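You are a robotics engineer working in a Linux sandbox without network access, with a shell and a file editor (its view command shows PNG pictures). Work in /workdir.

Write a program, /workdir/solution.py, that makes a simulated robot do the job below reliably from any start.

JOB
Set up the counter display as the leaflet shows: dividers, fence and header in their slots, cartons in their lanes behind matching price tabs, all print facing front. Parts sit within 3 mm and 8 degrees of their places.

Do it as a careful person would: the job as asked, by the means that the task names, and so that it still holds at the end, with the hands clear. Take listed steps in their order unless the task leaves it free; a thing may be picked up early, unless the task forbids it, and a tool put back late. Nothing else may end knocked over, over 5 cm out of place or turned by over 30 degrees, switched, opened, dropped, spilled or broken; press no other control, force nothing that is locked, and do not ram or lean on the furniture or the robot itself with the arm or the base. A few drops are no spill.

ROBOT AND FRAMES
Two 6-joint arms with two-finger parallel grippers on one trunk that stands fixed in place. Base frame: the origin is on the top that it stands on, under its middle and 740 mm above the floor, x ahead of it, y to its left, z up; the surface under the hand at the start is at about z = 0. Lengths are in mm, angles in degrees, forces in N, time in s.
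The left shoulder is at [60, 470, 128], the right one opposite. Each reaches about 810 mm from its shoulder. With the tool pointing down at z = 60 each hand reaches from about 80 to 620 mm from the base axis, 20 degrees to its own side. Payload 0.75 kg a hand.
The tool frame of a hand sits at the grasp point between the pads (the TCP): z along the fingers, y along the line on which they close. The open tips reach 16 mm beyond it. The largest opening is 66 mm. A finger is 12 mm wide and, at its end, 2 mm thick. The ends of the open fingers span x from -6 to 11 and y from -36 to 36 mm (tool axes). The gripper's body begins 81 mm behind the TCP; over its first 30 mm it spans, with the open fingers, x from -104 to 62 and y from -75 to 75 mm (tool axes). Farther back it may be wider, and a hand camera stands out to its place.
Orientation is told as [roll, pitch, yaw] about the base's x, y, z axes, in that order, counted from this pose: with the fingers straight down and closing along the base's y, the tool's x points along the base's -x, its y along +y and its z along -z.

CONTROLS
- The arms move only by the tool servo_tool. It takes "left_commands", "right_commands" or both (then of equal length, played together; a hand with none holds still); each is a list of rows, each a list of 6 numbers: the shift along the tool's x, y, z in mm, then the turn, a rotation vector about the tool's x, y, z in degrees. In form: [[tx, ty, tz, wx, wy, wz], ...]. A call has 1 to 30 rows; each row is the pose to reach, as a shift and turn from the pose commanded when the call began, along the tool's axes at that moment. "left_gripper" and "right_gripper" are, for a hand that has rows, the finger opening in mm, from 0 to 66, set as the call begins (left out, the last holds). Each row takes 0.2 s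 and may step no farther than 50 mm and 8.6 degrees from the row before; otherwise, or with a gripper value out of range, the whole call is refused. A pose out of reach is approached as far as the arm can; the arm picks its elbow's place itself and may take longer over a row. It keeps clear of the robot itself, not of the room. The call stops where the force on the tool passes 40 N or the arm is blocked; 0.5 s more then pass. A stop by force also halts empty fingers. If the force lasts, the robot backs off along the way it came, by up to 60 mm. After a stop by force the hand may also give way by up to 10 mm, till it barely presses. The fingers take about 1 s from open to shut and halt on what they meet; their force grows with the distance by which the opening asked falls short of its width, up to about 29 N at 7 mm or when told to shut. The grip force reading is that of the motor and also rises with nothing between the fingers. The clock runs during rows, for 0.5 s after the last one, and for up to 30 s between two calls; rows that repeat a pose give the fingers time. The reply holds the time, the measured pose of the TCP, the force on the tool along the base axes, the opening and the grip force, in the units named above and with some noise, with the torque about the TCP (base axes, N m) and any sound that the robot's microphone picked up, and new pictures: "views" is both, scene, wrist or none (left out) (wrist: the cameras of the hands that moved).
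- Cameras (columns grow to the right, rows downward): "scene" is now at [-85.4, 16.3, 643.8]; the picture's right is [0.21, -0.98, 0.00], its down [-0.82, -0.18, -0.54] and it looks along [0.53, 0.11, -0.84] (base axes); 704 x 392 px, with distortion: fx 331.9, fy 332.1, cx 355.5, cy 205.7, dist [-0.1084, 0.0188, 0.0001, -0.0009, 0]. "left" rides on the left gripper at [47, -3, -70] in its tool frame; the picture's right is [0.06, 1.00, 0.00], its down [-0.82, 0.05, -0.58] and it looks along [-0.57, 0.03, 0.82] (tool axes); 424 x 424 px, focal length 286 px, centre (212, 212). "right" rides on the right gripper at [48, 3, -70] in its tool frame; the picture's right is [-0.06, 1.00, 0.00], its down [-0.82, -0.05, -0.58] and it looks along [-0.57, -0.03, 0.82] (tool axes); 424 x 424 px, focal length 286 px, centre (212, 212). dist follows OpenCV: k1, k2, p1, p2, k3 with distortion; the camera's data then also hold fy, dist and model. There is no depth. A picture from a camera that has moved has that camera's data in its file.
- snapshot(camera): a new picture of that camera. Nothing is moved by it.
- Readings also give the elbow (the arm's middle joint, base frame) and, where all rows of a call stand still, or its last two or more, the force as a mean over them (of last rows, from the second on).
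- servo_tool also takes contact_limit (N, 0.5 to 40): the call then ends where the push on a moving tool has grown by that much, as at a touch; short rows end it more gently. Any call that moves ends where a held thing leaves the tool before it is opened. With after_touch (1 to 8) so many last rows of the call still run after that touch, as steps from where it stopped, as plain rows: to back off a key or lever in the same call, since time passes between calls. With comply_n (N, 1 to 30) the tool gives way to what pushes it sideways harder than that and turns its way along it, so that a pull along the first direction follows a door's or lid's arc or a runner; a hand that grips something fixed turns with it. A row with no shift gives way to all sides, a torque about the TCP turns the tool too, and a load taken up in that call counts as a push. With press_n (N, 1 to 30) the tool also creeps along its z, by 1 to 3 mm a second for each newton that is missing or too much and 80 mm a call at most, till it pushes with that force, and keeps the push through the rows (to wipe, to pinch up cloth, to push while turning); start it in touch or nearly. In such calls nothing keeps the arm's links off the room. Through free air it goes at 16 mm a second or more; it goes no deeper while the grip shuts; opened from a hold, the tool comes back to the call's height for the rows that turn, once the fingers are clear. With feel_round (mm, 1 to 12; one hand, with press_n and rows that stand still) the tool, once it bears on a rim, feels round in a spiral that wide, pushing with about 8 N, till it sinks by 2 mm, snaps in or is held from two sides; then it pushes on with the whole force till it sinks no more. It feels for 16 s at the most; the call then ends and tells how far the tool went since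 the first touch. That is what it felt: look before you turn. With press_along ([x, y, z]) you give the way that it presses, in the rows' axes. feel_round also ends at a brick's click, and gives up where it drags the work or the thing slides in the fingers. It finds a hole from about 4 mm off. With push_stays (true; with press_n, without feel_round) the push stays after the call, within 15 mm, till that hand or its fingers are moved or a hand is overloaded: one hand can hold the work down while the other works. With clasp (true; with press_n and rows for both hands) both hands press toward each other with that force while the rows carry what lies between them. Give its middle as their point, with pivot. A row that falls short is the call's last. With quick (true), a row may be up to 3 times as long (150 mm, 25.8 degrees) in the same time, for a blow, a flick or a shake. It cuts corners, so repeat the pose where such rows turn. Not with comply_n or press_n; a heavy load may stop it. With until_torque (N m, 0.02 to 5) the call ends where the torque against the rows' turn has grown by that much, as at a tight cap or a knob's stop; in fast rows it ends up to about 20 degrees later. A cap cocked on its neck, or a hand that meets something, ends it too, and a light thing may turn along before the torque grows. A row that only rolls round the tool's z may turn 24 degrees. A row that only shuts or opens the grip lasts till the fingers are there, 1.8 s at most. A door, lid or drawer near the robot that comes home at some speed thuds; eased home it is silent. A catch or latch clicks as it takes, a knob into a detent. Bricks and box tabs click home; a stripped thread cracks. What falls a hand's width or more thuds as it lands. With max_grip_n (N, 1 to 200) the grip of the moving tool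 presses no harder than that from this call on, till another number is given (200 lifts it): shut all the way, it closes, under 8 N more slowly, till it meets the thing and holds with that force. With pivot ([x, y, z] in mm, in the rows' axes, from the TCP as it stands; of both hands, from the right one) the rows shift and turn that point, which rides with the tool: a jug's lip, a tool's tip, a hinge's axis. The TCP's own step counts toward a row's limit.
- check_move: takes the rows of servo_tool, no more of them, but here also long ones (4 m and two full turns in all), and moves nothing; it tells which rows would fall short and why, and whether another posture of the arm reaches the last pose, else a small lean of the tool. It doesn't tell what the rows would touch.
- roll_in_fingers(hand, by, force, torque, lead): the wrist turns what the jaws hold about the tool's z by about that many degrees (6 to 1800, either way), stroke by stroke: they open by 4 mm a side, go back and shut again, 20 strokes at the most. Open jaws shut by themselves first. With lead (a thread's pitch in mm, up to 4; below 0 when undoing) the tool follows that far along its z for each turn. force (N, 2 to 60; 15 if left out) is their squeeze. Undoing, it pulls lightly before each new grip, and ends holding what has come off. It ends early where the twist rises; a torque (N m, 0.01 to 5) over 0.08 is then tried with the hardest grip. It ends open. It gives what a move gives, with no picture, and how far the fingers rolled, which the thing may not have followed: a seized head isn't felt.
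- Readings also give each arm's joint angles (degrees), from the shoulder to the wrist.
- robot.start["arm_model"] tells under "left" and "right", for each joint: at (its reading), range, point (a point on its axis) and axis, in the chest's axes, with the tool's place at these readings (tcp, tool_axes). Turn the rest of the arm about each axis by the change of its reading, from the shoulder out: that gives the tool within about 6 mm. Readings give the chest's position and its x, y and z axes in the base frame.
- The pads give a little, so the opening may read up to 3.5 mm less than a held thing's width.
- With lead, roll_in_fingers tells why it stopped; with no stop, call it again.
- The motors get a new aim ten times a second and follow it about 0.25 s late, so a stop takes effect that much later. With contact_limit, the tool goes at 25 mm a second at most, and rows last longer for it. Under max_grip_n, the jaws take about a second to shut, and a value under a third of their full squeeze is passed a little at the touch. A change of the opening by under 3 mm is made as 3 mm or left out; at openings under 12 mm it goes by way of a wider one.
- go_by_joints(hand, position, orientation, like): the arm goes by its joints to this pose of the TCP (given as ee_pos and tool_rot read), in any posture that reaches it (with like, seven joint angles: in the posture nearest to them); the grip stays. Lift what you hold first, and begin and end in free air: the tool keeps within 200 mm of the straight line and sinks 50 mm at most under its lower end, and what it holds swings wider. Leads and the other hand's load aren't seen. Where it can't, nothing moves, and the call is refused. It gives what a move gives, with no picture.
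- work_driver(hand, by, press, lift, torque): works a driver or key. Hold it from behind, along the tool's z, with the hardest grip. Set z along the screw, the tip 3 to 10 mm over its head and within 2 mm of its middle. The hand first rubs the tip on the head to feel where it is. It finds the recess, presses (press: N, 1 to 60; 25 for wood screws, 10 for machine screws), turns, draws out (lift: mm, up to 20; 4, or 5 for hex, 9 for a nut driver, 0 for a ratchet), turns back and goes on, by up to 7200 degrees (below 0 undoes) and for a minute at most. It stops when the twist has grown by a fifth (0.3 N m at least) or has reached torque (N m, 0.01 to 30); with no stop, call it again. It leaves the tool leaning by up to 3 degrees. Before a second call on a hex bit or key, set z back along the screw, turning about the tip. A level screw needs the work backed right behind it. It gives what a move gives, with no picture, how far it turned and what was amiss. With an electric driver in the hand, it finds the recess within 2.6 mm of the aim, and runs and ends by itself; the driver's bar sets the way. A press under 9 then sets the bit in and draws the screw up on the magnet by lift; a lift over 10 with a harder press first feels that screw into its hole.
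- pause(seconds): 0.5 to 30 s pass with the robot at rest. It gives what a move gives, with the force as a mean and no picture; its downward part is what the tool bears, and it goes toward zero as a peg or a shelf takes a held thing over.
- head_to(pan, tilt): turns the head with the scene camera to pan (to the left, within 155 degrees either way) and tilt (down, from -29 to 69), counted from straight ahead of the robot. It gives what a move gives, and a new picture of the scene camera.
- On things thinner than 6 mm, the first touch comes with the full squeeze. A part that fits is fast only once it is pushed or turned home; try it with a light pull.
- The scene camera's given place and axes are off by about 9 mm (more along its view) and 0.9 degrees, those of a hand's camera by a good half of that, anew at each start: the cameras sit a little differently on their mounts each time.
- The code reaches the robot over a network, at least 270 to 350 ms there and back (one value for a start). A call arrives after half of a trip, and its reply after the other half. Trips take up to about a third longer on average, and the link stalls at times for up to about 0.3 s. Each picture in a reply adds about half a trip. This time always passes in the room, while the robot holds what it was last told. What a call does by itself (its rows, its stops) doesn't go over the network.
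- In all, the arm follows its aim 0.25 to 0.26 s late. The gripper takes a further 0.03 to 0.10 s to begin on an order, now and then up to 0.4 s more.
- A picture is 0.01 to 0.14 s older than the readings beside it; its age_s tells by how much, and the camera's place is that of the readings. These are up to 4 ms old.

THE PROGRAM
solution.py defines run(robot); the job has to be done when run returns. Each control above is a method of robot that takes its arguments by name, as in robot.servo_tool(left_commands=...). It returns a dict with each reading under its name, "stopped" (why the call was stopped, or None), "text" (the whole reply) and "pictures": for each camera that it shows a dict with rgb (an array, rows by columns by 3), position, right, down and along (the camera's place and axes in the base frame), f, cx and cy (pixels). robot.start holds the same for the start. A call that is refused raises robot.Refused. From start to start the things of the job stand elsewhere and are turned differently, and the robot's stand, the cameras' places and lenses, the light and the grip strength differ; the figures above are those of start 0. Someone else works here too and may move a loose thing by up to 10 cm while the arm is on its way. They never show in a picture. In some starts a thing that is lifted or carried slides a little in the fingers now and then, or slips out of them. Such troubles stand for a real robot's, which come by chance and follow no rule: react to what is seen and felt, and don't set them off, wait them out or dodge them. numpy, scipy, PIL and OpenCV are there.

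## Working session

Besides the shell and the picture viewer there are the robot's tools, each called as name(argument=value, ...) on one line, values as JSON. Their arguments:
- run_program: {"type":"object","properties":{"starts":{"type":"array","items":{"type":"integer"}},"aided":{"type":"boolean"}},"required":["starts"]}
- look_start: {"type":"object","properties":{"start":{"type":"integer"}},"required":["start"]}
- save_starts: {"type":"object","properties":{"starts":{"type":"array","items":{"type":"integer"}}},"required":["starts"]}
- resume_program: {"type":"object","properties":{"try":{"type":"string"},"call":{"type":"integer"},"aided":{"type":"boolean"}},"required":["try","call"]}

Start 0 reads:
time_s: 0.0
left_ee_pos: [348.3, 230.3, 224.1]
left_tool_rot: [0.5, 0.5, -0.1]
left_ft_force: [0.7, -0.9, -0.2]
left_wrist_torque: [0.01, 0.03, 0.02]
left_finger_gap: 66.1
left_grip_force: 0.1
left_joint angles: [39.8, 3.5, 0.0, 86.5, -0.1, 90.8, 39.6]
left_elbow: [120.0, 420.0, 423.9]
right_ee_pos: [288.1, -14.0, 222.2]
right_tool_rot: [-0.9, 0.5, 0.2]
right_ft_force: [0.3, 0.2, 0.5]
right_wrist_torque: [0.0, -0.02, 0.01]
right_finger_gap: 66.1
right_grip_force: 0.1
right_joint angles: [63.4, 36.8, 0.0, 35.9, 0.1, 108.4, 63.2]
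right_elbow: [162.1, -267.1, 332.9]
chest position: [0.1, -0.1, 128.1]
chest axes: [[1.0, 0.0, 0.0], [0.0, 1.0, 0.0], [0.0, 0.0, 1.0]]
head pan, tilt: [12.3, 57.4]
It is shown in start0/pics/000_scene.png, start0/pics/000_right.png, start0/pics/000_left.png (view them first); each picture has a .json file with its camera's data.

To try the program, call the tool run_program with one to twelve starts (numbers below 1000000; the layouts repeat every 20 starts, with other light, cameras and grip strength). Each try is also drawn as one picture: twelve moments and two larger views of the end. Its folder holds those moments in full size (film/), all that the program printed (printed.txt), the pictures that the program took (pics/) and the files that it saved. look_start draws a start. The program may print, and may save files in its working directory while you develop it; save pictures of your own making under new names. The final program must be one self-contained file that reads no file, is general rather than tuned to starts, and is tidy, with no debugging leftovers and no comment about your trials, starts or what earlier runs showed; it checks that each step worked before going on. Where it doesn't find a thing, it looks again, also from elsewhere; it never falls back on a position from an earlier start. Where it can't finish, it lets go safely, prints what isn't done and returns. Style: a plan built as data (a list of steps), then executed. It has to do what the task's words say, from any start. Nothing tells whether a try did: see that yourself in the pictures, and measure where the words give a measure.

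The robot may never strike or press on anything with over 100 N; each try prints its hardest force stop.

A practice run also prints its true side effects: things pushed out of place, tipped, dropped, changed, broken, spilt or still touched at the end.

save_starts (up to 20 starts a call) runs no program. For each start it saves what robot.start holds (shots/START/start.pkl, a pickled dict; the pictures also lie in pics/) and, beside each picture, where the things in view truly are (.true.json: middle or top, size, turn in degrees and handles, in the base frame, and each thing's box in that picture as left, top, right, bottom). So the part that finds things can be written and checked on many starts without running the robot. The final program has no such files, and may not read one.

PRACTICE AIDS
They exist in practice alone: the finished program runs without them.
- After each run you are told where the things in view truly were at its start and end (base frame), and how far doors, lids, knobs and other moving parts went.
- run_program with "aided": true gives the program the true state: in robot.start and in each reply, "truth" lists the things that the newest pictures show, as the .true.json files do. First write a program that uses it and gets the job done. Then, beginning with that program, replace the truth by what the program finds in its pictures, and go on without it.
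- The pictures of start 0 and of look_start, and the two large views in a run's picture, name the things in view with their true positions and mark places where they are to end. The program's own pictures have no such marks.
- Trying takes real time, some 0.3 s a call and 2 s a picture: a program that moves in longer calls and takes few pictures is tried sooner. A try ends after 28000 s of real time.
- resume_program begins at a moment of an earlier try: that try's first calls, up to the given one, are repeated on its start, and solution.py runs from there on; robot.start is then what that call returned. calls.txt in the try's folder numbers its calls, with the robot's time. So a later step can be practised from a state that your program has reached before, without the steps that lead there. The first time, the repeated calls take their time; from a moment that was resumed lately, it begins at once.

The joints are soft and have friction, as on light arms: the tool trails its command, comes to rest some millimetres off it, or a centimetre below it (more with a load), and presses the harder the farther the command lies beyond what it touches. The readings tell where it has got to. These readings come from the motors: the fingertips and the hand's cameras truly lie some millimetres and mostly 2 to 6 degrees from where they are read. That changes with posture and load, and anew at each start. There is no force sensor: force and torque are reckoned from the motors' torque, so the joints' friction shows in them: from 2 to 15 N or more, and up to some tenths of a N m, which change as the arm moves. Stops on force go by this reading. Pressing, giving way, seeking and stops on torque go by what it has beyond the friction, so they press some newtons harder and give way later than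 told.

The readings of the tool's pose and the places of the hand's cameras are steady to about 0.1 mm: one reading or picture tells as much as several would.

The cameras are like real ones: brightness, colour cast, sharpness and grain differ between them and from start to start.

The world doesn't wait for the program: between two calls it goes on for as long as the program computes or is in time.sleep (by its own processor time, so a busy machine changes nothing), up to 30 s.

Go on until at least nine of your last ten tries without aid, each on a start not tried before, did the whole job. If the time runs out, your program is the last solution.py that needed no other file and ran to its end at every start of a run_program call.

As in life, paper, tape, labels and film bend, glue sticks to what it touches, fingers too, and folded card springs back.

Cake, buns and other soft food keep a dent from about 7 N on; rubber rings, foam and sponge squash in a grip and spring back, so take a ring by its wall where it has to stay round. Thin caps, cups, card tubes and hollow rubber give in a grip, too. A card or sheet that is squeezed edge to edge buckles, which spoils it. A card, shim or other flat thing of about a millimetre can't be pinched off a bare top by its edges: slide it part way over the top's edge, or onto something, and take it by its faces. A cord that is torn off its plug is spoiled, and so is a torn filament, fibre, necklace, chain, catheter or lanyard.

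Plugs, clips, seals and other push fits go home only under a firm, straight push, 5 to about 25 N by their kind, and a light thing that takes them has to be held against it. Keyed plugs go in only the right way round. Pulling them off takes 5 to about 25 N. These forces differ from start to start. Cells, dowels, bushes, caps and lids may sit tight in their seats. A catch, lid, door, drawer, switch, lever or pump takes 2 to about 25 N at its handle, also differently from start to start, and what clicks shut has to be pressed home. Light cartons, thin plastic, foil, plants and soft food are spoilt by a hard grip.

```bash
cd /workdir; ls -laR . | head -50; for f in start0/pics/*.json; do echo $f; cat $f; echo; done; nproc; free -g; python3 -c "import cv2, scipy, numpy; print(cv2.__version__, scipy.__version__, numpy.__version__)"; pip list 2>/dev/null
```

```text
.:
total 16
drwxr-xr-x  4 agent agent 4096 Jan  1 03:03 .
drwxr-xr-x 22 root  root  4096 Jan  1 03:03 ..
drwxr-xr-x  2 agent agent 4096 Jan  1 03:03 pics
drwxr-xr-x  3 agent agent 4096 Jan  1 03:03 start0

./pics:
total 8
drwxr-xr-x 2 agent agent 4096 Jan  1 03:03 .
drwxr-xr-x 4 agent agent 4096 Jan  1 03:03 ..

./start0:
total 12
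drwxr-xr-x 3 agent agent 4096 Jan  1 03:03 .
drwxr-xr-x 4 agent agent 4096 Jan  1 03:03 ..
drwxr-xr-x 2 agent agent 4096 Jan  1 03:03 pics

./start0/pics:
total 920
drwxr-xr-x 2 agent agent   4096 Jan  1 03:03 .
drwxr-xr-x 3 agent agent   4096 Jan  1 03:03 ..
-rw-r--r-- 1 agent agent    194 Jan  1  1970 000_left.json
-rw-r--r-- 1 agent agent 256285 Jan  1  1970 000_left.png
-rw-r--r-- 1 agent agent    196 Jan  1  1970 000_right.json
-rw-r--r-- 1 agent agent 209769 Jan  1  1970 000_right.png
-rw-r--r-- 1 agent agent    273 Jan  1  1970 000_scene.json
-rw-r--r-- 1 agent agent 448281 Jan  1  1970 000_scene.png
start0/pics/000_left.json
{"position": [301.4, 226.5, 294.3], "right": [-0.0586, 0.9982, 0.0106], "down": [0.8217, 0.0423, 0.5684], "along": [0.5669, 0.042, -0.8227], "f": 285.6, "cx": 212.0, "cy": 212.0, "age_s": 0.096}
start0/pics/000_right.json
{"position": [241.7, -9.8, 292.3], "right": [0.0553, 0.9984, -0.0155], "down": [0.8218, -0.0367, 0.5687], "along": [0.5671, -0.0441, -0.8225], "f": 285.6, "cx": 212.0, "cy": 212.0, "age_s": 0.101}
start0/pics/000_scene.json
{"position": [-85.4, 16.3, 643.8], "right": [0.2129, -0.9771, 0.0], "down": [-0.8234, -0.1794, -0.5384], "along": [0.5261, 0.1146, -0.8427], "f": 331.9, "cx": 355.5, "cy": 205.7, "fy": 332.1, "dist": [-0.1084, 0.0188, 0.0001, -0.0009, 0], "model": "radial", "age_s": 0.102}
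2
               total        used        free      shared  buff/cache   available
Mem:               3           0           3           0           0           3
Swap:              0           0           0
4.12.0 1.16.1 2.3.5
```

View /workdir/start0/pics/000_scene.png

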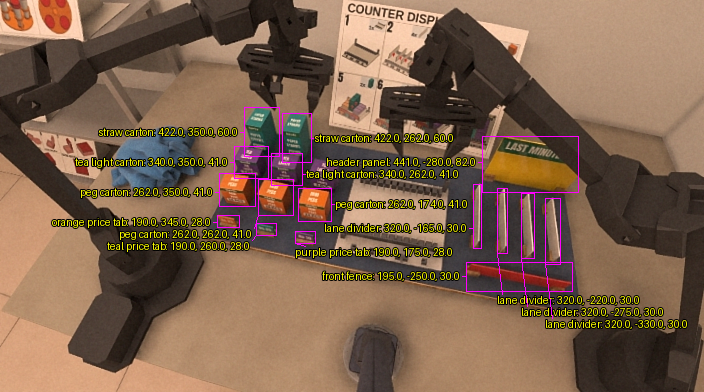

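View /workdir/start0/pics/000_right.png

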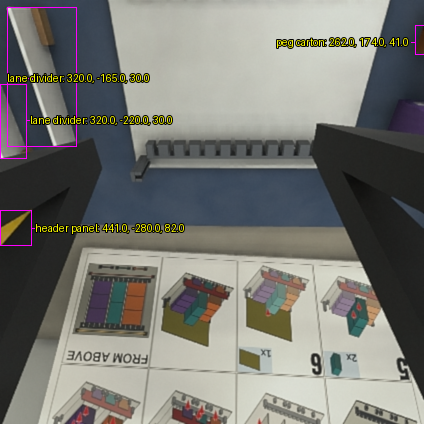

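View /workdir/start0/pics/000_left.png

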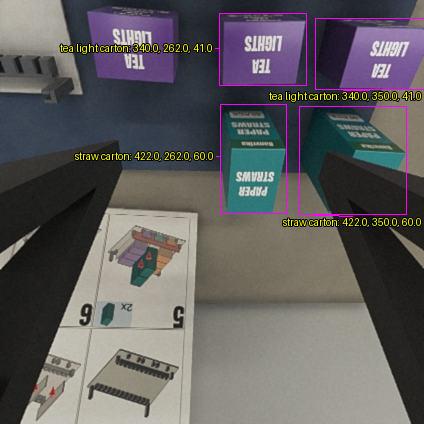

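save_starts(starts=[0,1,2,3,4,5,6,7,8,9,10,11,12,13,14,15,16,17,18,19])

```text
shots/0: start.pkl, pics/000_scene.true.json, pics/000_right.true.json, pics/000_left.true.json
shots/1: start.pkl, pics/000_scene.true.json, pics/000_right.true.json, pics/000_left.true.json
shots/2: start.pkl, pics/000_scene.true.json, pics/000_right.true.json, pics/000_left.true.json
shots/3: start.pkl, pics/000_scene.true.json, pics/000_right.true.json, pics/000_left.true.json
shots/4: start.pkl, pics/000_scene.true.json, pics/000_right.true.json, pics/000_left.true.json
shots/5: start.pkl, pics/000_scene.true.json, pics/000_right.true.json, pics/000_left.true.json
shots/6: start.pkl, pics/000_scene.true.json, pics/000_right.true.json, pics/000_left.true.json
shots/7: start.pkl, pics/000_scene.true.json, pics/000_right.true.json, pics/000_left.true.json
shots/8: start.pkl, pics/000_scene.true.json, pics/000_right.true.json, pics/000_left.true.json
shots/9: start.pkl, pics/000_scene.true.json, pics/000_right.true.json, pics/000_left.true.json
shots/10: start.pkl, pics/000_scene.true.json, pics/000_right.true.json, pics/000_left.true.json
shots/11: start.pkl, pics/000_scene.true.json, pics/000_right.true.json, pics/000_left.true.json
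shots/12: start.pkl, pics/000_scene.true.json, pics/000_right.true.json, pics/000_left.true.json
shots/13: start.pkl, pics/000_scene.true.json, pics/000_right.true.json, pics/000_left.true.json
shots/14: start.pkl, pics/000_scene.true.json, pics/000_right.true.json, pics/000_left.true.json
shots/15: start.pkl, pics/000_scene.true.json, pics/000_right.true.json, pics/000_left.true.json
shots/16: start.pkl, pics/000_scene.true.json, pics/000_right.true.json, pics/000_left.true.json
shots/17: start.pkl, pics/000_scene.true.json, pics/000_right.true.json, pics/000_left.true.json
shots/18: start.pkl, pics/000_scene.true.json, pics/000_right.true.json, pics/000_left.true.json
shots/19: start.pkl, pics/000_scene.true.json, pics/000_right.true.json, pics/000_left.true.json
```

look_start(start=1)

```text
time_s: 0.0
left_ee_pos: [295.4, 194.5, 303.6]
left_tool_rot: [0.7, 0.4, -0.2]
left_ft_force: [0.3, 0.0, -0.3]
left_wrist_torque: [0.05, -0.05, 0.0]
left_finger_gap: 66.0
left_grip_force: 0.1
left_joint angles: [49.6, 3.1, 0.0, 71.7, -0.1, 106.1, 49.3]
left_elbow: [108.9, 412.0, 424.0]
right_ee_pos: [342.7, -81.4, 222.7]
right_tool_rot: [-0.7, 0.5, 0.2]
right_ft_force: [-0.1, -0.7, -0.2]
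right_wrist_torque: [-0.01, 0.0, 0.02]
right_finger_gap: 66.0
right_grip_force: 0.0
right_joint angles: [54.0, 26.8, 0.0, 52.8, 0.1, 101.3, 53.7]
right_elbow: [170.8, -316.9, 369.0]
chest position: [0.1, -0.0, 128.0]
chest axes: [[1.0, 0.0, 0.0], [0.0, 1.0, 0.0], [0.0, 0.0, 1.0]]
head pan, tilt: [-3.1, 49.9]
pictures: runs/002_start1/pics/000_scene.png, runs/002_start1/pics/000_right.png, runs/002_start1/pics/000_left.png
```

```bash
cd /workdir; cat shots/0/pics/000_scene.true.json; echo; python3 -c "
import pickle
d=pickle.load(open('shots/0/start.pkl','rb'))
for k,v in d.items():
    if k=='pictures':
        for c,p in v.items(): print(c,{a:(b if a!='rgb' else b.shape) for a,b in p.items()})
    else: print(k,v)
"; ls shots/0/pics; which gcc g++ cc clang; python3 --version; python3 -c "import numba" ; python3 -c "import matplotlib"; python3 -c "import mujoco"
```

```text
{"time_s": 0.0, "things": [{"name": "lane divider", "centre": [320.0, -165.0, 30.0], "size": [143.0, 3.0, 36.0], "yaw": 0.0, "tilt": 0, "foot_top_z": [12.0, 48.0], "box": [473, 184, 481, 248]}, {"name": "lane divider", "centre": [320.0, -220.0, 30.0], "size": [143.0, 3.0, 36.0], "yaw": 0.0, "tilt": 0, "foot_top_z": [12.0, 48.0], "box": [497, 188, 507, 253]}, {"name": "lane divider", "centre": [320.0, -275.0, 30.0], "size": [143.0, 3.0, 36.0], "yaw": 0.0, "tilt": 0, "foot_top_z": [12.0, 48.0], "box": [521, 193, 534, 258]}, {"name": "lane divider", "centre": [320.0, -330.0, 30.0], "size": [143.0, 3.0, 36.0], "yaw": 0.0, "tilt": 0, "foot_top_z": [12.0, 48.0], "box": [545, 198, 560, 264]}, {"name": "front fence", "centre": [195.0, -250.0, 30.0], "size": [196.0, 3.0, 36.0], "yaw": -90.0, "tilt": 0, "foot_top_z": [12.0, 48.0], "box": [466, 262, 572, 291]}, {"name": "header panel", "centre": [441.0, -280.0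, 82.0], "size": [196.0, 3.0, 140.0], "yaw": -90.0, "tilt": 1, "foot_top_z": [12.0, 152.0], "box": [482, 136, 578, 192]}, {"name": "orange price tab", "centre": [190.0, 345.0, 28.0], "size": [38.0, 3.0, 32.0], "yaw": -90.0, "tilt": 0, "foot_top_z": [12.0, 44.0], "box": [217, 215, 239, 227]}, {"name": "peg carton", "centre": [262.0, 350.0, 41.0], "size": [54.0, 39.0, 58.0], "yaw": -87.0, "tilt": 0, "foot_top_z": [12.0, 70.0], "box": [219, 173, 255, 206]}, {"name": "peg carton", "centre": [262.0, 262.0, 41.0], "size": [54.0, 39.0, 58.0], "yaw": -92.0, "tilt": 0, "foot_top_z": [12.0, 70.0], "box": [258, 179, 293, 215]}, {"name": "peg carton", "centre": [262.0, 174.0, 41.0], "size": [54.0, 39.0, 58.0], "yaw": -89.0, "tilt": 0, "foot_top_z": [12.0, 70.0], "box": [298, 188, 331, 221]}, {"name": "teal price tab", "centre": [190.0, 260.0, 28.0], "size": [38.0, 3.0, 32.0], "yaw": -90.0, "tilt": 0, "foot_top_z": [12.0, 44.0], "box": [256, 223, 276, 235]}, {"name": "straw carton", "centre": [422.0, 350.0, 60.0], "size": [39.0, 59.0, 95.0], "yaw": -92.0, "tilt": 0, "foot_top_z": [12.0, 107.0], "box": [244, 107, 279, 156]}, {"name": "straw carton", "centre": [422.0, 262.0, 60.0], "size": [39.0, 59.0, 95.0], "yaw": -89.0, "tilt": 0, "foot_top_z": [12.0, 107.0], "box": [282, 113, 311, 162]}, {"name": "purple price tab", "centre": [190.0, 175.0, 28.0], "size": [38.0, 3.0, 32.0], "yaw": -90.0, "tilt": 0, "foot_top_z": [12.0, 44.0], "box": [295, 231, 315, 243]}, {"name": "tea light carton", "centre": [340.0, 350.0, 41.0], "size": [54.0, 39.0, 58.0], "yaw": -89.0, "tilt": 0, "foot_top_z": [12.0, 70.0], "box": [234, 146, 268, 178]}, {"name": "tea light carton", "centre": [340.0, 262.0, 41.0], "size": [54.0, 39.0, 58.0], "yaw": -87.0, "tilt": 0, "foot_top_z": [12.0, 70.0], "box": [271, 153,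 302, 185]}]}
stopped None
text time_s: 0.0
left_ee_pos: [348.3, 230.3, 224.1]
left_tool_rot: [0.5, 0.5, -0.1]
left_ft_force: [0.7, -0.9, -0.2]
left_wrist_torque: [0.01, 0.03, 0.02]
left_finger_gap: 66.1
left_grip_force: 0.1
left_joint angles: [39.8, 3.5, 0.0, 86.5, -0.1, 90.8, 39.6]
left_elbow: [120.0, 420.0, 423.9]
right_ee_pos: [288.1, -14.0, 222.2]
right_tool_rot: [-0.9, 0.5, 0.2]
right_ft_force: [0.3, 0.2, 0.5]
right_wrist_torque: [0.0, -0.02, 0.01]
right_finger_gap: 66.1
right_grip_force: 0.1
right_joint angles: [63.4, 36.8, 0.0, 35.9, 0.1, 108.4, 63.2]
right_elbow: [162.1, -267.1, 332.9]
chest position: [0.1, -0.1, 128.1]
chest axes: [[1.0, 0.0, 0.0], [0.0, 1.0, 0.0], [0.0, 0.0, 1.0]]
head pan, tilt: [12.3, 57.4]
time_s 0.0
left_ee_pos [348.3, 230.3, 224.1]
left_tool_rot [0.5, 0.5, -0.1]
left_ft_force [0.7, -0.9, -0.2]
left_wrist_torque [0.01, 0.03, 0.02]
left_finger_gap 66.1
left_grip_force 0.1
left_joint angles [39.8, 3.5, 0.0, 86.5, -0.1, 90.8, 39.6]
left_elbow [120.0, 420.0, 423.9]
right_ee_pos [288.1, -14.0, 222.2]
right_tool_rot [-0.9, 0.5, 0.2]
right_ft_force [0.3, 0.2, 0.5]
right_wrist_torque [0.0, -0.02, 0.01]
right_finger_gap 66.1
right_grip_force 0.1
right_joint angles [63.4, 36.8, 0.0, 35.9, 0.1, 108.4, 63.2]
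right_elbow [162.1, -267.1, 332.9]
chest position [0.1, -0.1, 128.1]
chest axes [[1.0, 0.0, 0.0], [0.0, 1.0, 0.0], [0.0, 0.0, 1.0]]
head pan, tilt [12.3, 57.4]
scene {'position': array([-85.4,  16.3, 643.8]), 'right': array([ 0.2129, -0.9771,  0.    ]), 'down': array([-0.8234, -0.1794, -0.5384]), 'along': array([ 0.5261,  0.1146, -0.8427]), 'f': 331.9, 'cx': 355.5, 'cy': 205.7, 'fy': 332.1, 'dist': array([-1.084e-01,  1.880e-02,  1.000e-04, -9.000e-04,  0.000e+00]), 'model': 'radial', 'age_s': 0.102, 'rgb': (392, 704, 3)}
right {'position': array([241.7,  -9.8, 292.3]), 'right': array([ 0.0553,  0.9984, -0.0155]), 'down': array([ 0.8218, -0.0367,  0.5687]), 'along': array([ 0.5671, -0.0441, -0.8225]), 'f': 285.6, 'cx': 212.0, 'cy': 212.0, 'age_s': 0.101, 'rgb': (424, 424, 3)}
left {'position': array([301.4, 226.5, 294.3]), 'right': array([-0.0586,  0.9982,  0.0106]), 'down': array([0.8217, 0.0423, 0.5684]), 'along': array([ 0.5669,  0.042 , -0.8227]), 'f': 285.6, 'cx': 212.0, 'cy': 212.0, 'age_s': 0.096, 'rgb': (424, 424, 3)}
arm_model {'left': {'at': [39.79, 3.46, 0.0, 86.52, -0.05, 90.77, 39.63], 'range': [[-175.0, 175.0], [-104.0, 70.0], [0.0, 0.0], [2.0, 178.0], [-175.0, 175.0], [-105.0, 126.0], [-175.0, 175.0]], 'point': [[60.0, 470.0, -48.0], [60.0, 470.0, 0.0], [60.0, 470.0, 0.0], [119.6, 420.4, 295.9], [273.3, 292.4, 295.9], [350.1, 228.4, 296.0], [349.1, 229.3, 191.2]], 'axis': [[0.0, 0.0, -1.0], [0.64, 0.7684, 0.0], [0.0, 0.0, 0.0], [0.64, 0.7684, 0.0], [-0.7684, 0.64, -0.0003], [0.64, 0.7684, 0.0009], [0.0095, -0.0091, 0.9999]], 'slides': [False, False, False, False, False, False, False], 'tcp': [348.3, 230.2, 96.2], 'tool_axes': [[-1.0, 0.002, 0.0087], [0.0021, 1.0, 0.0091], [-0.0087, 0.0091, -0.9999]]}, 'right': {'at': [63.39, 36.79, 0.0, 35.9, 0.07, 108.38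, 63.16], 'range': [[-175.0, 175.0], [-104.0, 70.0], [0.0, 0.0], [2.0, 178.0], [-175.0, 175.0], [-105.0, 126.0], [-175.0, 175.0]], 'point': [[60.0, -470.0, -48.0], [60.0, -470.0, 0.0], [60.0, -470.0, 0.0], [161.8, -266.7, 204.6], [247.3, -96.0, 264.1], [290.1, -10.6, 293.9], [289.1, -12.3, 189.2]], 'axis': [[0.0, 0.0, 1.0], [-0.8941, 0.4479, 0.0], [0.0, 0.0, 0.0], [-0.8941, 0.4479, 0.0], [0.4276, 0.8536, 0.2975], [-0.8943, 0.4475, 0.0012], [-0.0094, -0.0162, -0.9998]], 'slides': [False, False, False, False, False, False, False], 'tcp': [288.3, -13.9, 94.2], 'tool_axes': [[-1.0, -0.0036, 0.0087], [-0.0037, 0.9999, -0.0161], [-0.0086, -0.0162, -0.9998]]}}
000_left.json
000_left.png
000_left.true.json
000_right.json
000_right.png
000_right.true.json
000_scene.json
000_scene.png
000_scene.true.json
Python 3.13.15which: no gcc in (/usr/local/sbin:/usr/local/bin:/usr/sbin:/usr/bin:/sbin:/bin)
which: no g++ in (/usr/local/sbin:/usr/local/bin:/usr/sbin:/usr/bin:/sbin:/bin)
which: no cc in (/usr/local/sbin:/usr/local/bin:/usr/sbin:/usr/bin:/sbin:/bin)
which: no clang in (/usr/local/sbin:/usr/local/bin:/usr/sbin:/usr/bin:/sbin:/bin)
Traceback (most recent call last):
  File "<string>", line 1, in <module>
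    import numba
ModuleNotFoundError: No module named 'numba'
Traceback (most recent call last):
  File "<string>", line 1, in <module>
    import matplotlib
ModuleNotFoundError: No module named 'matplotlib'
```

View /workdir/runs/002_start1/pics/000_scene.png

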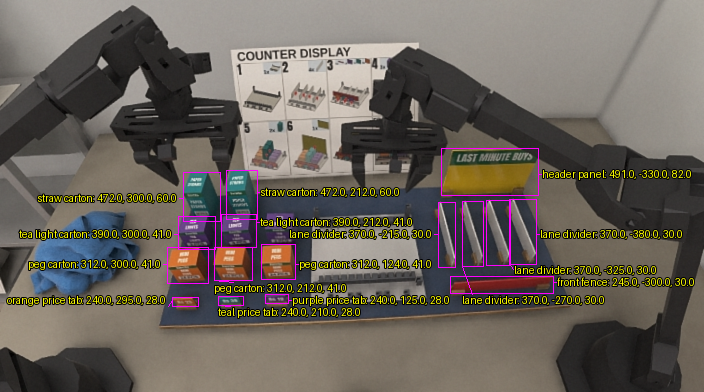

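```bash
cd /workdir; python3 -c "
import pickle,json,cv2,numpy as np
ims=[]
for s in range(20):
    d=pickle.load(open(f'shots/{s}/start.pkl','rb'))
    print('---',s,d['left_ee_pos'],d['right_ee_pos'],d['head pan, tilt'],d['pictures']['scene']['position'], d['pictures']['scene']['f'],d['pictures']['scene']['dist'], d['pictures']['left']['f'],d['pictures']['right']['f'], d['chest position'])
    T={}
    for c in ['scene','left','right']:
        for t in json.load(open(f'shots/{s}/pics/000_{c}.true.json'))['things']:
            T[(t['name'],tuple(t['centre']))]=t
    for t in T.values(): print('   ',t['name'],t['centre'],t['size'],t['yaw'],t['tilt']) if s in (2,3,4,5) else None
    ims.append(d['pictures']['scene']['rgb'][:,:,::-1])
for k in range(0,20,6):
    a=ims[k:k+6]
    while len(a)<6: a.append(np.zeros_like(a[0]))
    cv2.imwrite(f'pics/sc{k}.png',np.vstack([np.hstack(a[i:i+2]) for i in (0,2,4)]))
"
```

```text
--- 0 [348.3, 230.3, 224.1] [288.1, -14.0, 222.2] [12.3, 57.4] [-85.4  16.3 643.8] 331.9 [-1.084e-01  1.880e-02  1.000e-04 -9.000e-04  0.000e+00] 285.6 285.6 [0.1, -0.1, 128.1]
--- 1 [295.4, 194.5, 303.6] [342.7, -81.4, 222.7] [-3.1, 49.9] [-74.9  -4.6 654.4] 378.1 [-1.084e-01  1.880e-02  1.000e-04 -9.000e-04  0.000e+00] 285.6 285.6 [0.1, -0.0, 128.0]
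--- 2 [316.8, 155.4, 223.7] [344.0, -78.0, 222.8] [0.0, 59.4] [-86.2   0.  641.2] 299.7 [-1.084e-01  1.880e-02  1.000e-04 -9.000e-04  0.000e+00] 285.6 285.6 [0.0, 0.2, 128.0]
    lane divider [370.0, -215.0, 30.0] [143.0, 3.0, 36.0] 0.0 0
    lane divider [370.0, -270.0, 30.0] [143.0, 3.0, 36.0] 0.0 0
    lane divider [370.0, -325.0, 30.0] [143.0, 3.0, 36.0] 0.0 0
    lane divider [370.0, -380.0, 30.0] [143.0, 3.0, 36.0] 0.0 0
    front fence [245.0, -300.0, 30.0] [196.0, 3.0, 36.0] -90.0 0
    header panel [491.0, -330.0, 82.0] [196.0, 3.0, 140.0] -90.0 1
    orange price tab [240.0, 295.0, 28.0] [38.0, 3.0, 32.0] -90.0 0
    peg carton [312.0, 300.0, 41.0] [54.0, 39.0, 58.0] -87.0 0
    peg carton [312.0, 212.0, 41.0] [54.0, 39.0, 58.0] -92.0 0
    peg carton [312.0, 124.0, 41.0] [54.0, 39.0, 58.0] -89.0 0
    teal price tab [240.0, 210.0, 28.0] [38.0, 3.0, 32.0] -90.0 0
    straw carton [472.0, 300.0, 60.0] [39.0, 59.0, 95.0] -92.0 0
    straw carton [472.0, 212.0, 60.0] [39.0, 59.0, 95.0] -89.0 0
    purple price tab [240.0, 125.0, 28.0] [38.0, 3.0, 32.0] -90.0 0
    tea light carton [390.0, 300.0, 41.0] [54.0, 39.0, 58.0] -89.0 0
    tea light carton [390.0, 212.0, 41.0] [54.0, 39.0, 58.0] -87.0 0
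--- 3 [312.5, 164.8, 263.9] [329.5, -125.8, 245.9] [-1.8, 52.4] [-77.5  -2.7 650.7] 377.6 [-1.084e-01  1.880e-02  1.000e-04 -9.000e-04  0.000e+00] 285.6 285.6 [-0.0, -0.2, 127.8]
    lane divider [370.0, -215.0, 30.0] [143.0, 3.0, 36.0] 0.0 0
    lane divider [370.0, -270.0, 30.0] [143.0, 3.0, 36.0] 0.0 0
    lane divider [370.0, -325.0, 30.0] [143.0, 3.0, 36.0] 0.0 0
    lane divider [370.0, -380.0, 30.0] [143.0, 3.0, 36.0] 0.0 0
    front fence [245.0, -300.0, 30.0] [196.0, 3.0, 36.0] -90.0 0
    header panel [491.0, -330.0, 82.0] [196.0, 3.0, 140.0] -90.0 1
    orange price tab [240.0, 295.0, 28.0] [38.0, 3.0, 32.0] -90.0 0
    peg carton [312.0, 300.0, 41.0] [54.0, 39.0, 58.0] -87.0 0
    peg carton [312.0, 212.0, 41.0] [54.0, 39.0, 58.0] -92.0 0
    peg carton [292.0, 121.0, 41.0] [54.0, 39.0, 58.0] 124.0 0
    teal price tab [240.0, 210.0, 28.0] [38.0, 3.0, 32.0] -90.0 0
    straw carton [472.0, 300.0, 60.0] [39.0, 59.0, 95.0] -92.0 0
    straw carton [472.0, 212.0, 60.0] [39.0, 59.0, 95.0] -89.0 0
    purple price tab [240.0, 125.0, 28.0] [38.0, 3.0, 32.0] -90.0 0
    tea light carton [390.0, 300.0, 41.0] [54.0, 39.0, 58.0] -89.0 0
    tea light carton [390.0, 212.0, 41.0] [54.0, 39.0, 58.0] -87.0 0
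--- 4 [384.3, 245.0, 224.2] [323.1, -141.4, 223.7] [-12.2, 50.3] [-77.1 -17.9 653.8] 376.1 [-1.084e-01  1.880e-02  1.000e-04 -9.000e-04  0.000e+00] 285.6 285.6 [-0.3, -0.1, 127.9]
    lane divider [370.0, -215.0, 30.0] [143.0, 3.0, 36.0] 0.0 0
    lane divider [370.0, -270.0, 30.0] [143.0, 3.0, 36.0] 0.0 0
    lane divider [370.0, -325.0, 30.0] [143.0, 3.0, 36.0] 0.0 0
    lane divider [370.0, -380.0, 30.0] [143.0, 3.0, 36.0] 0.0 0
    front fence [245.0, -300.0, 30.0] [196.0, 3.0, 36.0] -90.0 0
    header panel [493.0, -330.0, 82.0] [196.0, 3.0, 140.0] -90.0 1
    orange price tab [240.0, 295.0, 28.0] [38.0, 3.0, 32.0] -90.0 0
    peg carton [310.0, 309.0, 41.0] [54.0, 39.0, 58.0] 87.0 0
    peg carton [312.0, 212.0, 41.0] [54.0, 39.0, 58.0] -92.0 0
    peg carton [312.0, 124.0, 41.0] [54.0, 39.0, 58.0] -89.0 0
    teal price tab [240.0, 210.0, 28.0] [38.0, 3.0, 32.0] -90.0 0
    straw carton [472.0, 300.0, 60.0] [39.0, 59.0, 95.0] -92.0 0
    straw carton [472.0, 212.0, 60.0] [39.0, 59.0, 95.0] -89.0 0
    purple price tab [240.0, 125.0, 28.0] [38.0, 3.0, 32.0] -90.0 0
    tea light carton [390.0, 300.0, 41.0] [54.0, 39.0, 58.0] -89.0 0
    tea light carton [390.0, 212.0, 41.0] [54.0, 39.0, 58.0] -87.0 0
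--- 5 [363.9, 205.1, 224.4] [273.3, -92.1, 269.9] [-13.7, 47.4] [-72.7 -21.3 656.3] 359.6 [-1.084e-01  1.880e-02  1.000e-04 -9.000e-04  0.000e+00] 285.6 285.6 [-0.2, -0.1, 128.1]
    lane divider [370.0, -215.0, 30.0] [143.0, 3.0, 36.0] 0.0 0
    lane divider [370.0, -270.0, 30.0] [143.0, 3.0, 36.0] 0.0 0
    lane divider [370.0, -325.0, 30.0] [143.0, 3.0, 36.0] 0.0 0
    lane divider [370.0, -380.0, 30.0] [143.0, 3.0, 36.0] 0.0 0
    front fence [245.0, -300.0, 30.0] [196.0, 3.0, 36.0] -90.0 0
    header panel [491.0, -330.0, 82.0] [196.0, 3.0, 140.0] -90.0 1
    orange price tab [240.0, 295.0, 28.0] [38.0, 3.0, 32.0] -90.0 0
    peg carton [312.0, 300.0, 41.0] [54.0, 39.0, 58.0] -87.0 0
    peg carton [312.0, 212.0, 41.0] [54.0, 39.0, 58.0] -92.0 0
    peg carton [301.0, 126.0, 41.0] [54.0, 39.0, 58.0] 29.0 0
    teal price tab [240.0, 210.0, 28.0] [38.0, 3.0, 32.0] -90.0 0
    straw carton [472.0, 300.0, 60.0] [39.0, 59.0, 95.0] -92.0 0
    straw carton [472.0, 212.0, 60.0] [39.0, 59.0, 95.0] -89.0 0
    purple price tab [240.0, 125.0, 28.0] [38.0, 3.0, 32.0] -90.0 0
    tea light carton [390.0, 300.0, 41.0] [54.0, 39.0, 58.0] -89.0 0
    tea light carton [390.0, 212.0, 41.0] [54.0, 39.0, 58.0] -87.0 0
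--- 6 [326.1, 133.3, 223.7] [326.2, -133.2, 262.9] [-2.4, 47.2] [-71.8  -3.6 658.6] 313.9 [-1.084e-01  1.880e-02  1.000e-04 -9.000e-04  0.000e+00] 285.6 285.6 [-0.0, 0.0, 127.9]
--- 7 [298.2, 190.6, 277.1] [328.5, -127.7, 251.0] [-6.8, 45.3] [-70.5 -10.7 661.6] 361.1 [-1.084e-01  1.880e-02  1.000e-04 -9.000e-04  0.000e+00] 285.6 285.6 [0.0, 0.0, 128.1]
--- 8 [304.1, 179.5, 251.7] [326.5, -133.3, 223.4] [-1.2, 48.7] [-73.4  -1.9 656.2] 379.6 [-1.084e-01  1.880e-02  1.000e-04 -9.000e-04  0.000e+00] 285.6 285.6 [-0.1, -0.0, 128.1]
--- 9 [293.4, 197.7, 294.4] [350.3, -44.0, 222.1] [1.6, 58.0] [-84.4   2.1 643.2] 378.0 [-1.084e-01  1.880e-02  1.000e-04 -9.000e-04  0.000e+00] 285.6 285.6 [-0.1, -0.0, 128.0]
--- 10 [348.9, 229.1, 224.2] [275.9, -84.6, 260.9] [-5.0, 54.1] [-79.8  -7.1 648.4] 317.7 [-1.084e-01  1.880e-02  1.000e-04 -9.000e-04  0.000e+00] 285.6 285.6 [-0.1, 0.0, 127.8]
--- 11 [318.0, 152.1, 223.7] [343.4, -79.7, 222.5] [5.9, 47.0] [-72.1   9.2 658.9] 308.5 [-1.084e-01  1.880e-02  1.000e-04 -9.000e-04  0.000e+00] 285.6 285.6 [0.1, 0.0, 128.1]
--- 12 [332.8, 116.4, 223.3] [323.5, -140.4, 223.6] [-9.0, 53.6] [-79.9 -12.7 649.1] 377.0 [-1.084e-01  1.880e-02  1.000e-04 -9.000e-04  0.000e+00] 285.6 285.6 [-0.0, -0.2, 128.1]
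--- 13 [270.5, 228.3, 331.9] [338.4, -97.1, 223.1] [-4.4, 45.2] [-70.2  -6.9 661.6] 384.1 [-1.084e-01  1.880e-02  1.000e-04 -9.000e-04  0.000e+00] 285.6 285.6 [-0.0, -0.1, 128.1]
--- 14 [323.2, 142.4, 266.3] [276.6, -80.3, 268.7] [-10.4, 51.2] [-77.5 -15.1 652.6] 304.2 [-1.084e-01  1.880e-02  1.000e-04 -9.000e-04  0.000e+00] 285.6 285.6 [0.0, -0.1, 127.9]
--- 15 [313.2, 161.0, 224.5] [335.8, -105.9, 223.3] [-1.1, 50.3] [-75.1  -1.7 653.8] 352.7 [-1.084e-01  1.880e-02  1.000e-04 -9.000e-04  0.000e+00] 285.6 285.6 [-0.0, -0.1, 128.1]
--- 16 [322.9, 141.9, 223.9] [335.7, -107.5, 223.1] [3.6, 56.9] [-83.    4.8 644.6] 345.5 [-1.084e-01  1.880e-02  1.000e-04 -9.000e-04  0.000e+00] 285.6 285.6 [-0.0, -0.2, 127.9]
--- 17 [381.0, 307.5, 224.3] [338.9, -96.6, 222.8] [0.5, 43.1] [-67.9   0.7 665. ] 312.6 [-1.084e-01  1.880e-02  1.000e-04 -9.000e-04  0.000e+00] 285.6 285.6 [-0.0, -0.1, 128.0]
--- 18 [313.2, 162.7, 223.9] [325.3, -135.6, 223.6] [6.4, 47.1] [-72.3   9.9 658.7] 297.0 [-1.084e-01  1.880e-02  1.000e-04 -9.000e-04  0.000e+00] 285.6 285.6 [-0.0, 0.2, 127.9]
--- 19 [360.0, 211.3, 224.1] [330.7, -123.1, 223.6] [-12.9, 48.2] [-75.1 -19.5 657. ] 296.5 [-1.084e-01  1.880e-02  1.000e-04 -9.000e-04  0.000e+00] 285.6 285.6 [-0.1, -0.2, 128.0]
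```

View /workdir/pics/sc0.png

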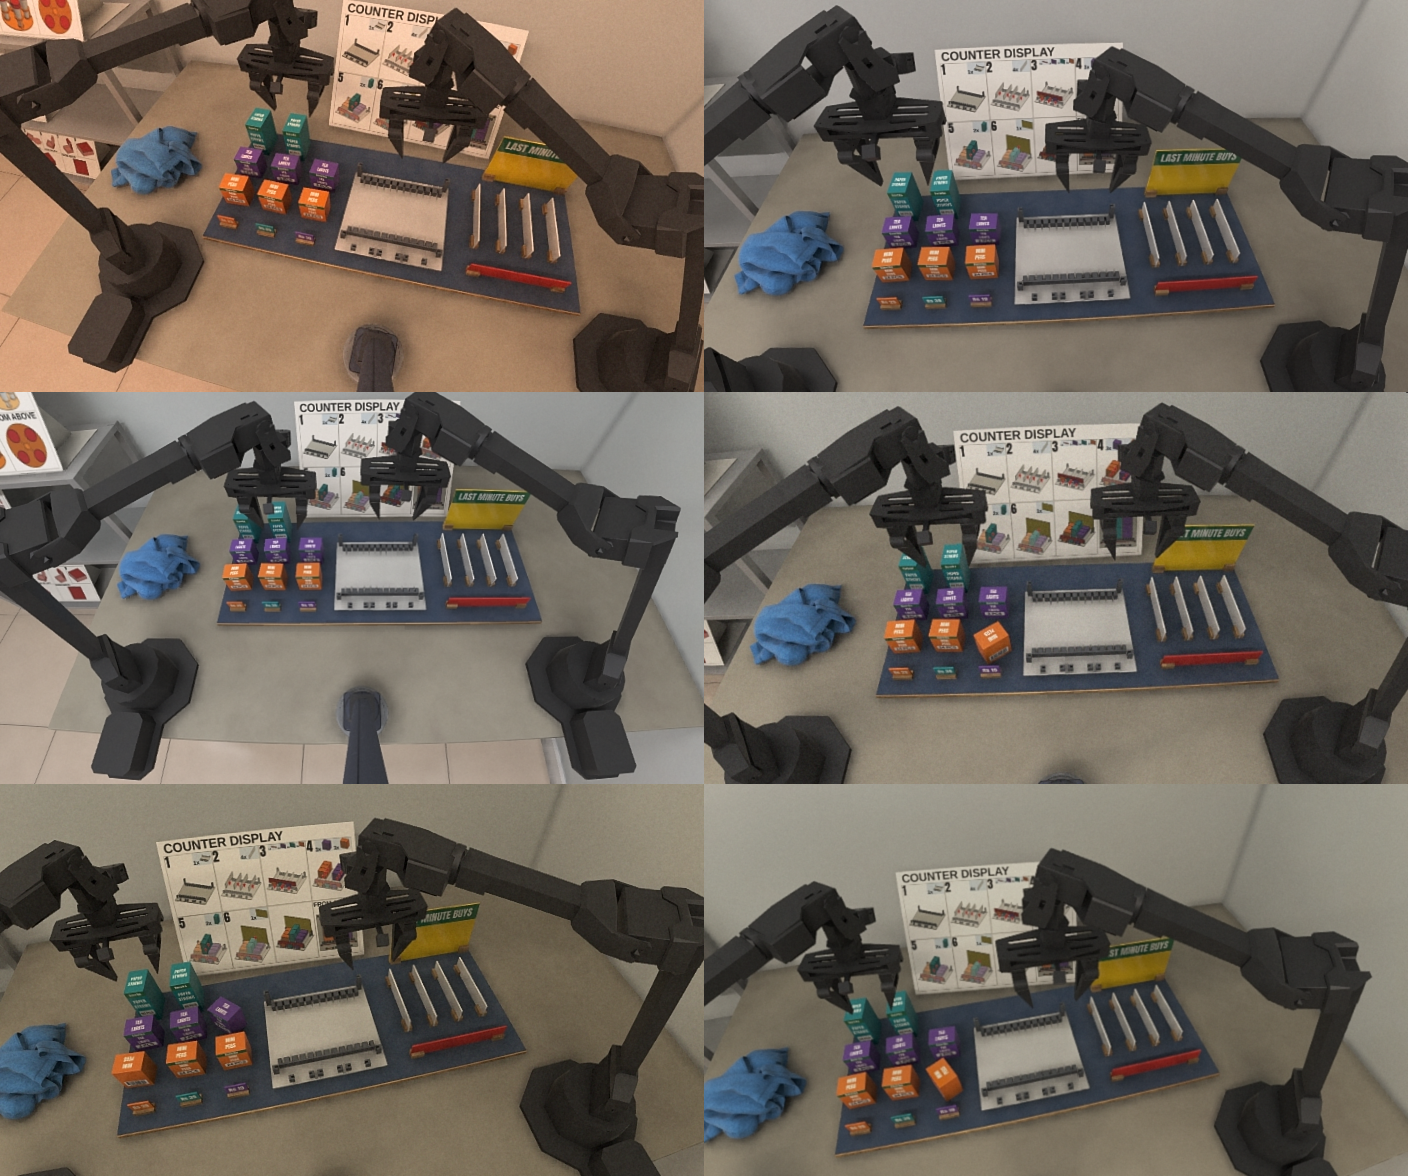

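View /workdir/pics/sc6.png

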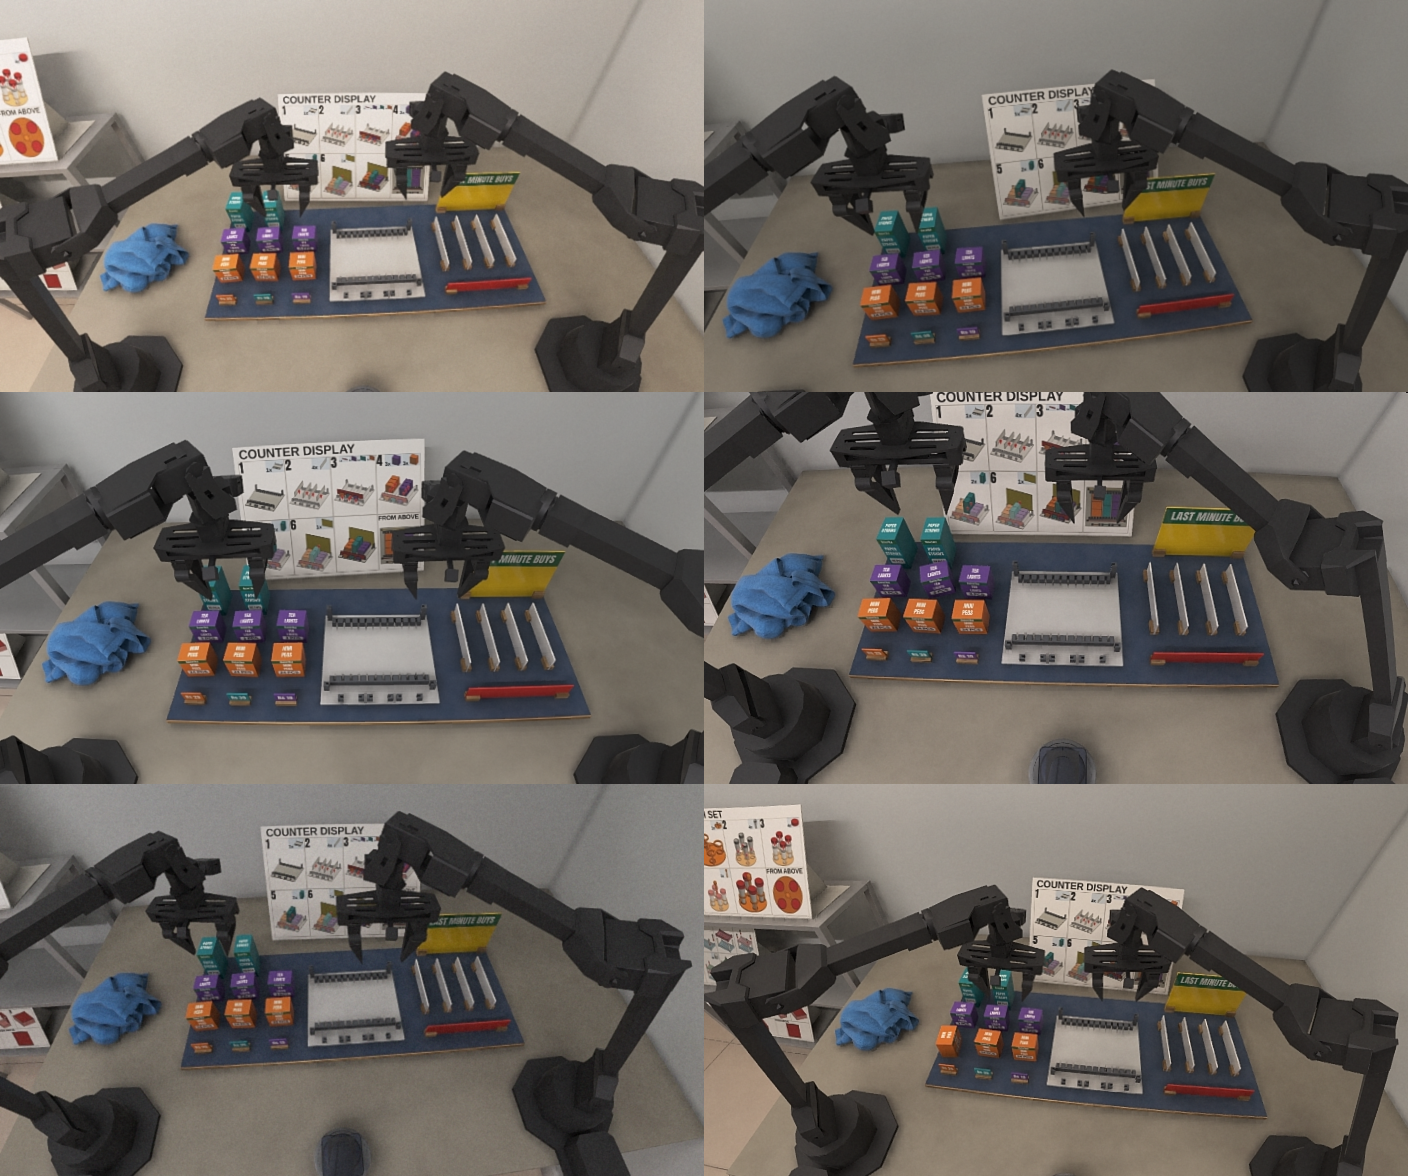

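View /workdir/pics/sc12.png

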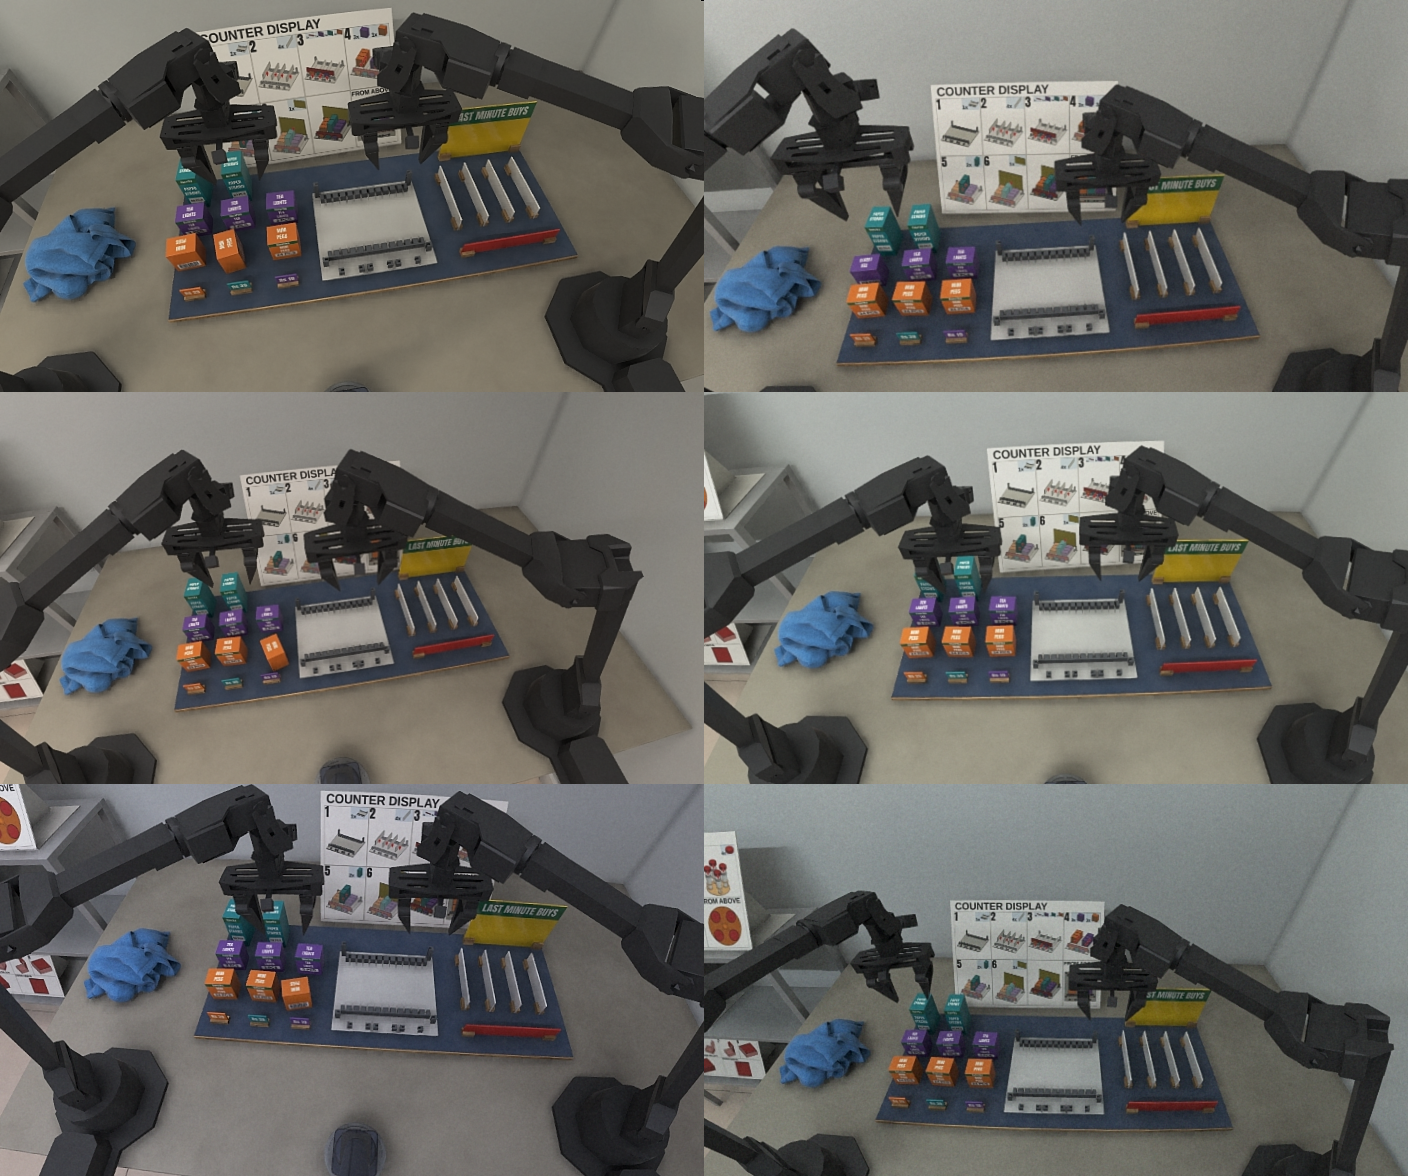

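```bash
cd /workdir; python3 -c "
import pickle,json,cv2,numpy as np
base=None
for s in range(20):
    T={}
    for c in ['scene','left','right']:
        for t in json.load(open(f'shots/{s}/pics/000_{c}.true.json'))['things']:
            T[(t['name'],tuple(t['centre']))]=t
    f=[t for t in T.values() if t['name']=='front fence'][0]
    o=np.array(f['centre'])-[195,-250,30]
    L=[(t['name'][:10],tuple(int(v) for v in (np.array(t['centre'])-o)[:2]),t['yaw']) for t in T.values()]
    if base is None: base=L
    print(s,o,len(L),[l for l in L if l not in base])
"
```

```text
0 [0. 0. 0.] 16 []
1 [ 50. -50.   0.] 16 []
2 [ 50. -50.   0.] 16 []
3 [ 50. -50.   0.] 16 [('peg carton', (242, 171), 124.0)]
4 [ 50. -50.   0.] 16 [('header pan', (443, -280), -90.0), ('peg carton', (260, 359), 87.0)]
5 [ 50. -50.   0.] 16 [('peg carton', (251, 176), 29.0)]
6 [ 50. -50.   0.] 16 []
7 [ 50. -50.   0.] 16 []
8 [ 50. -50.   0.] 16 []
9 [0. 0. 0.] 16 [('tea light ', (345, 254), -73.0)]
10 [ 50. -50.   0.] 16 []
11 [ 50. -50.   0.] 16 [('header pan', (443, -280), -90.0), ('peg carton', (255, 361), 7.0)]
12 [  50. -100.    0.] 16 [('header pan', (444, -280), -90.0), ('peg carton', (268, 359), 95.0), ('peg carton', (257, 276), 10.0)]
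13 [50.  0.  0.] 16 [('header pan', (444, -280), -90.0), ('tea light ', (332, 365), 93.0)]
14 [ 50. -50.   0.] 16 [('peg carton', (243, 163), -161.0)]
15 [ 50. -50.   0.] 16 []
16 [ 50. -50.   0.] 16 [('peg carton', (248, 189), 104.0)]
17 [50.  0.  0.] 16 []
18 [ 50. -50.   0.] 16 [('header pan', (443, -280), -90.0), ('peg carton', (257, 339), -170.0)]
19 [ 50. -50.   0.] 16 []
```

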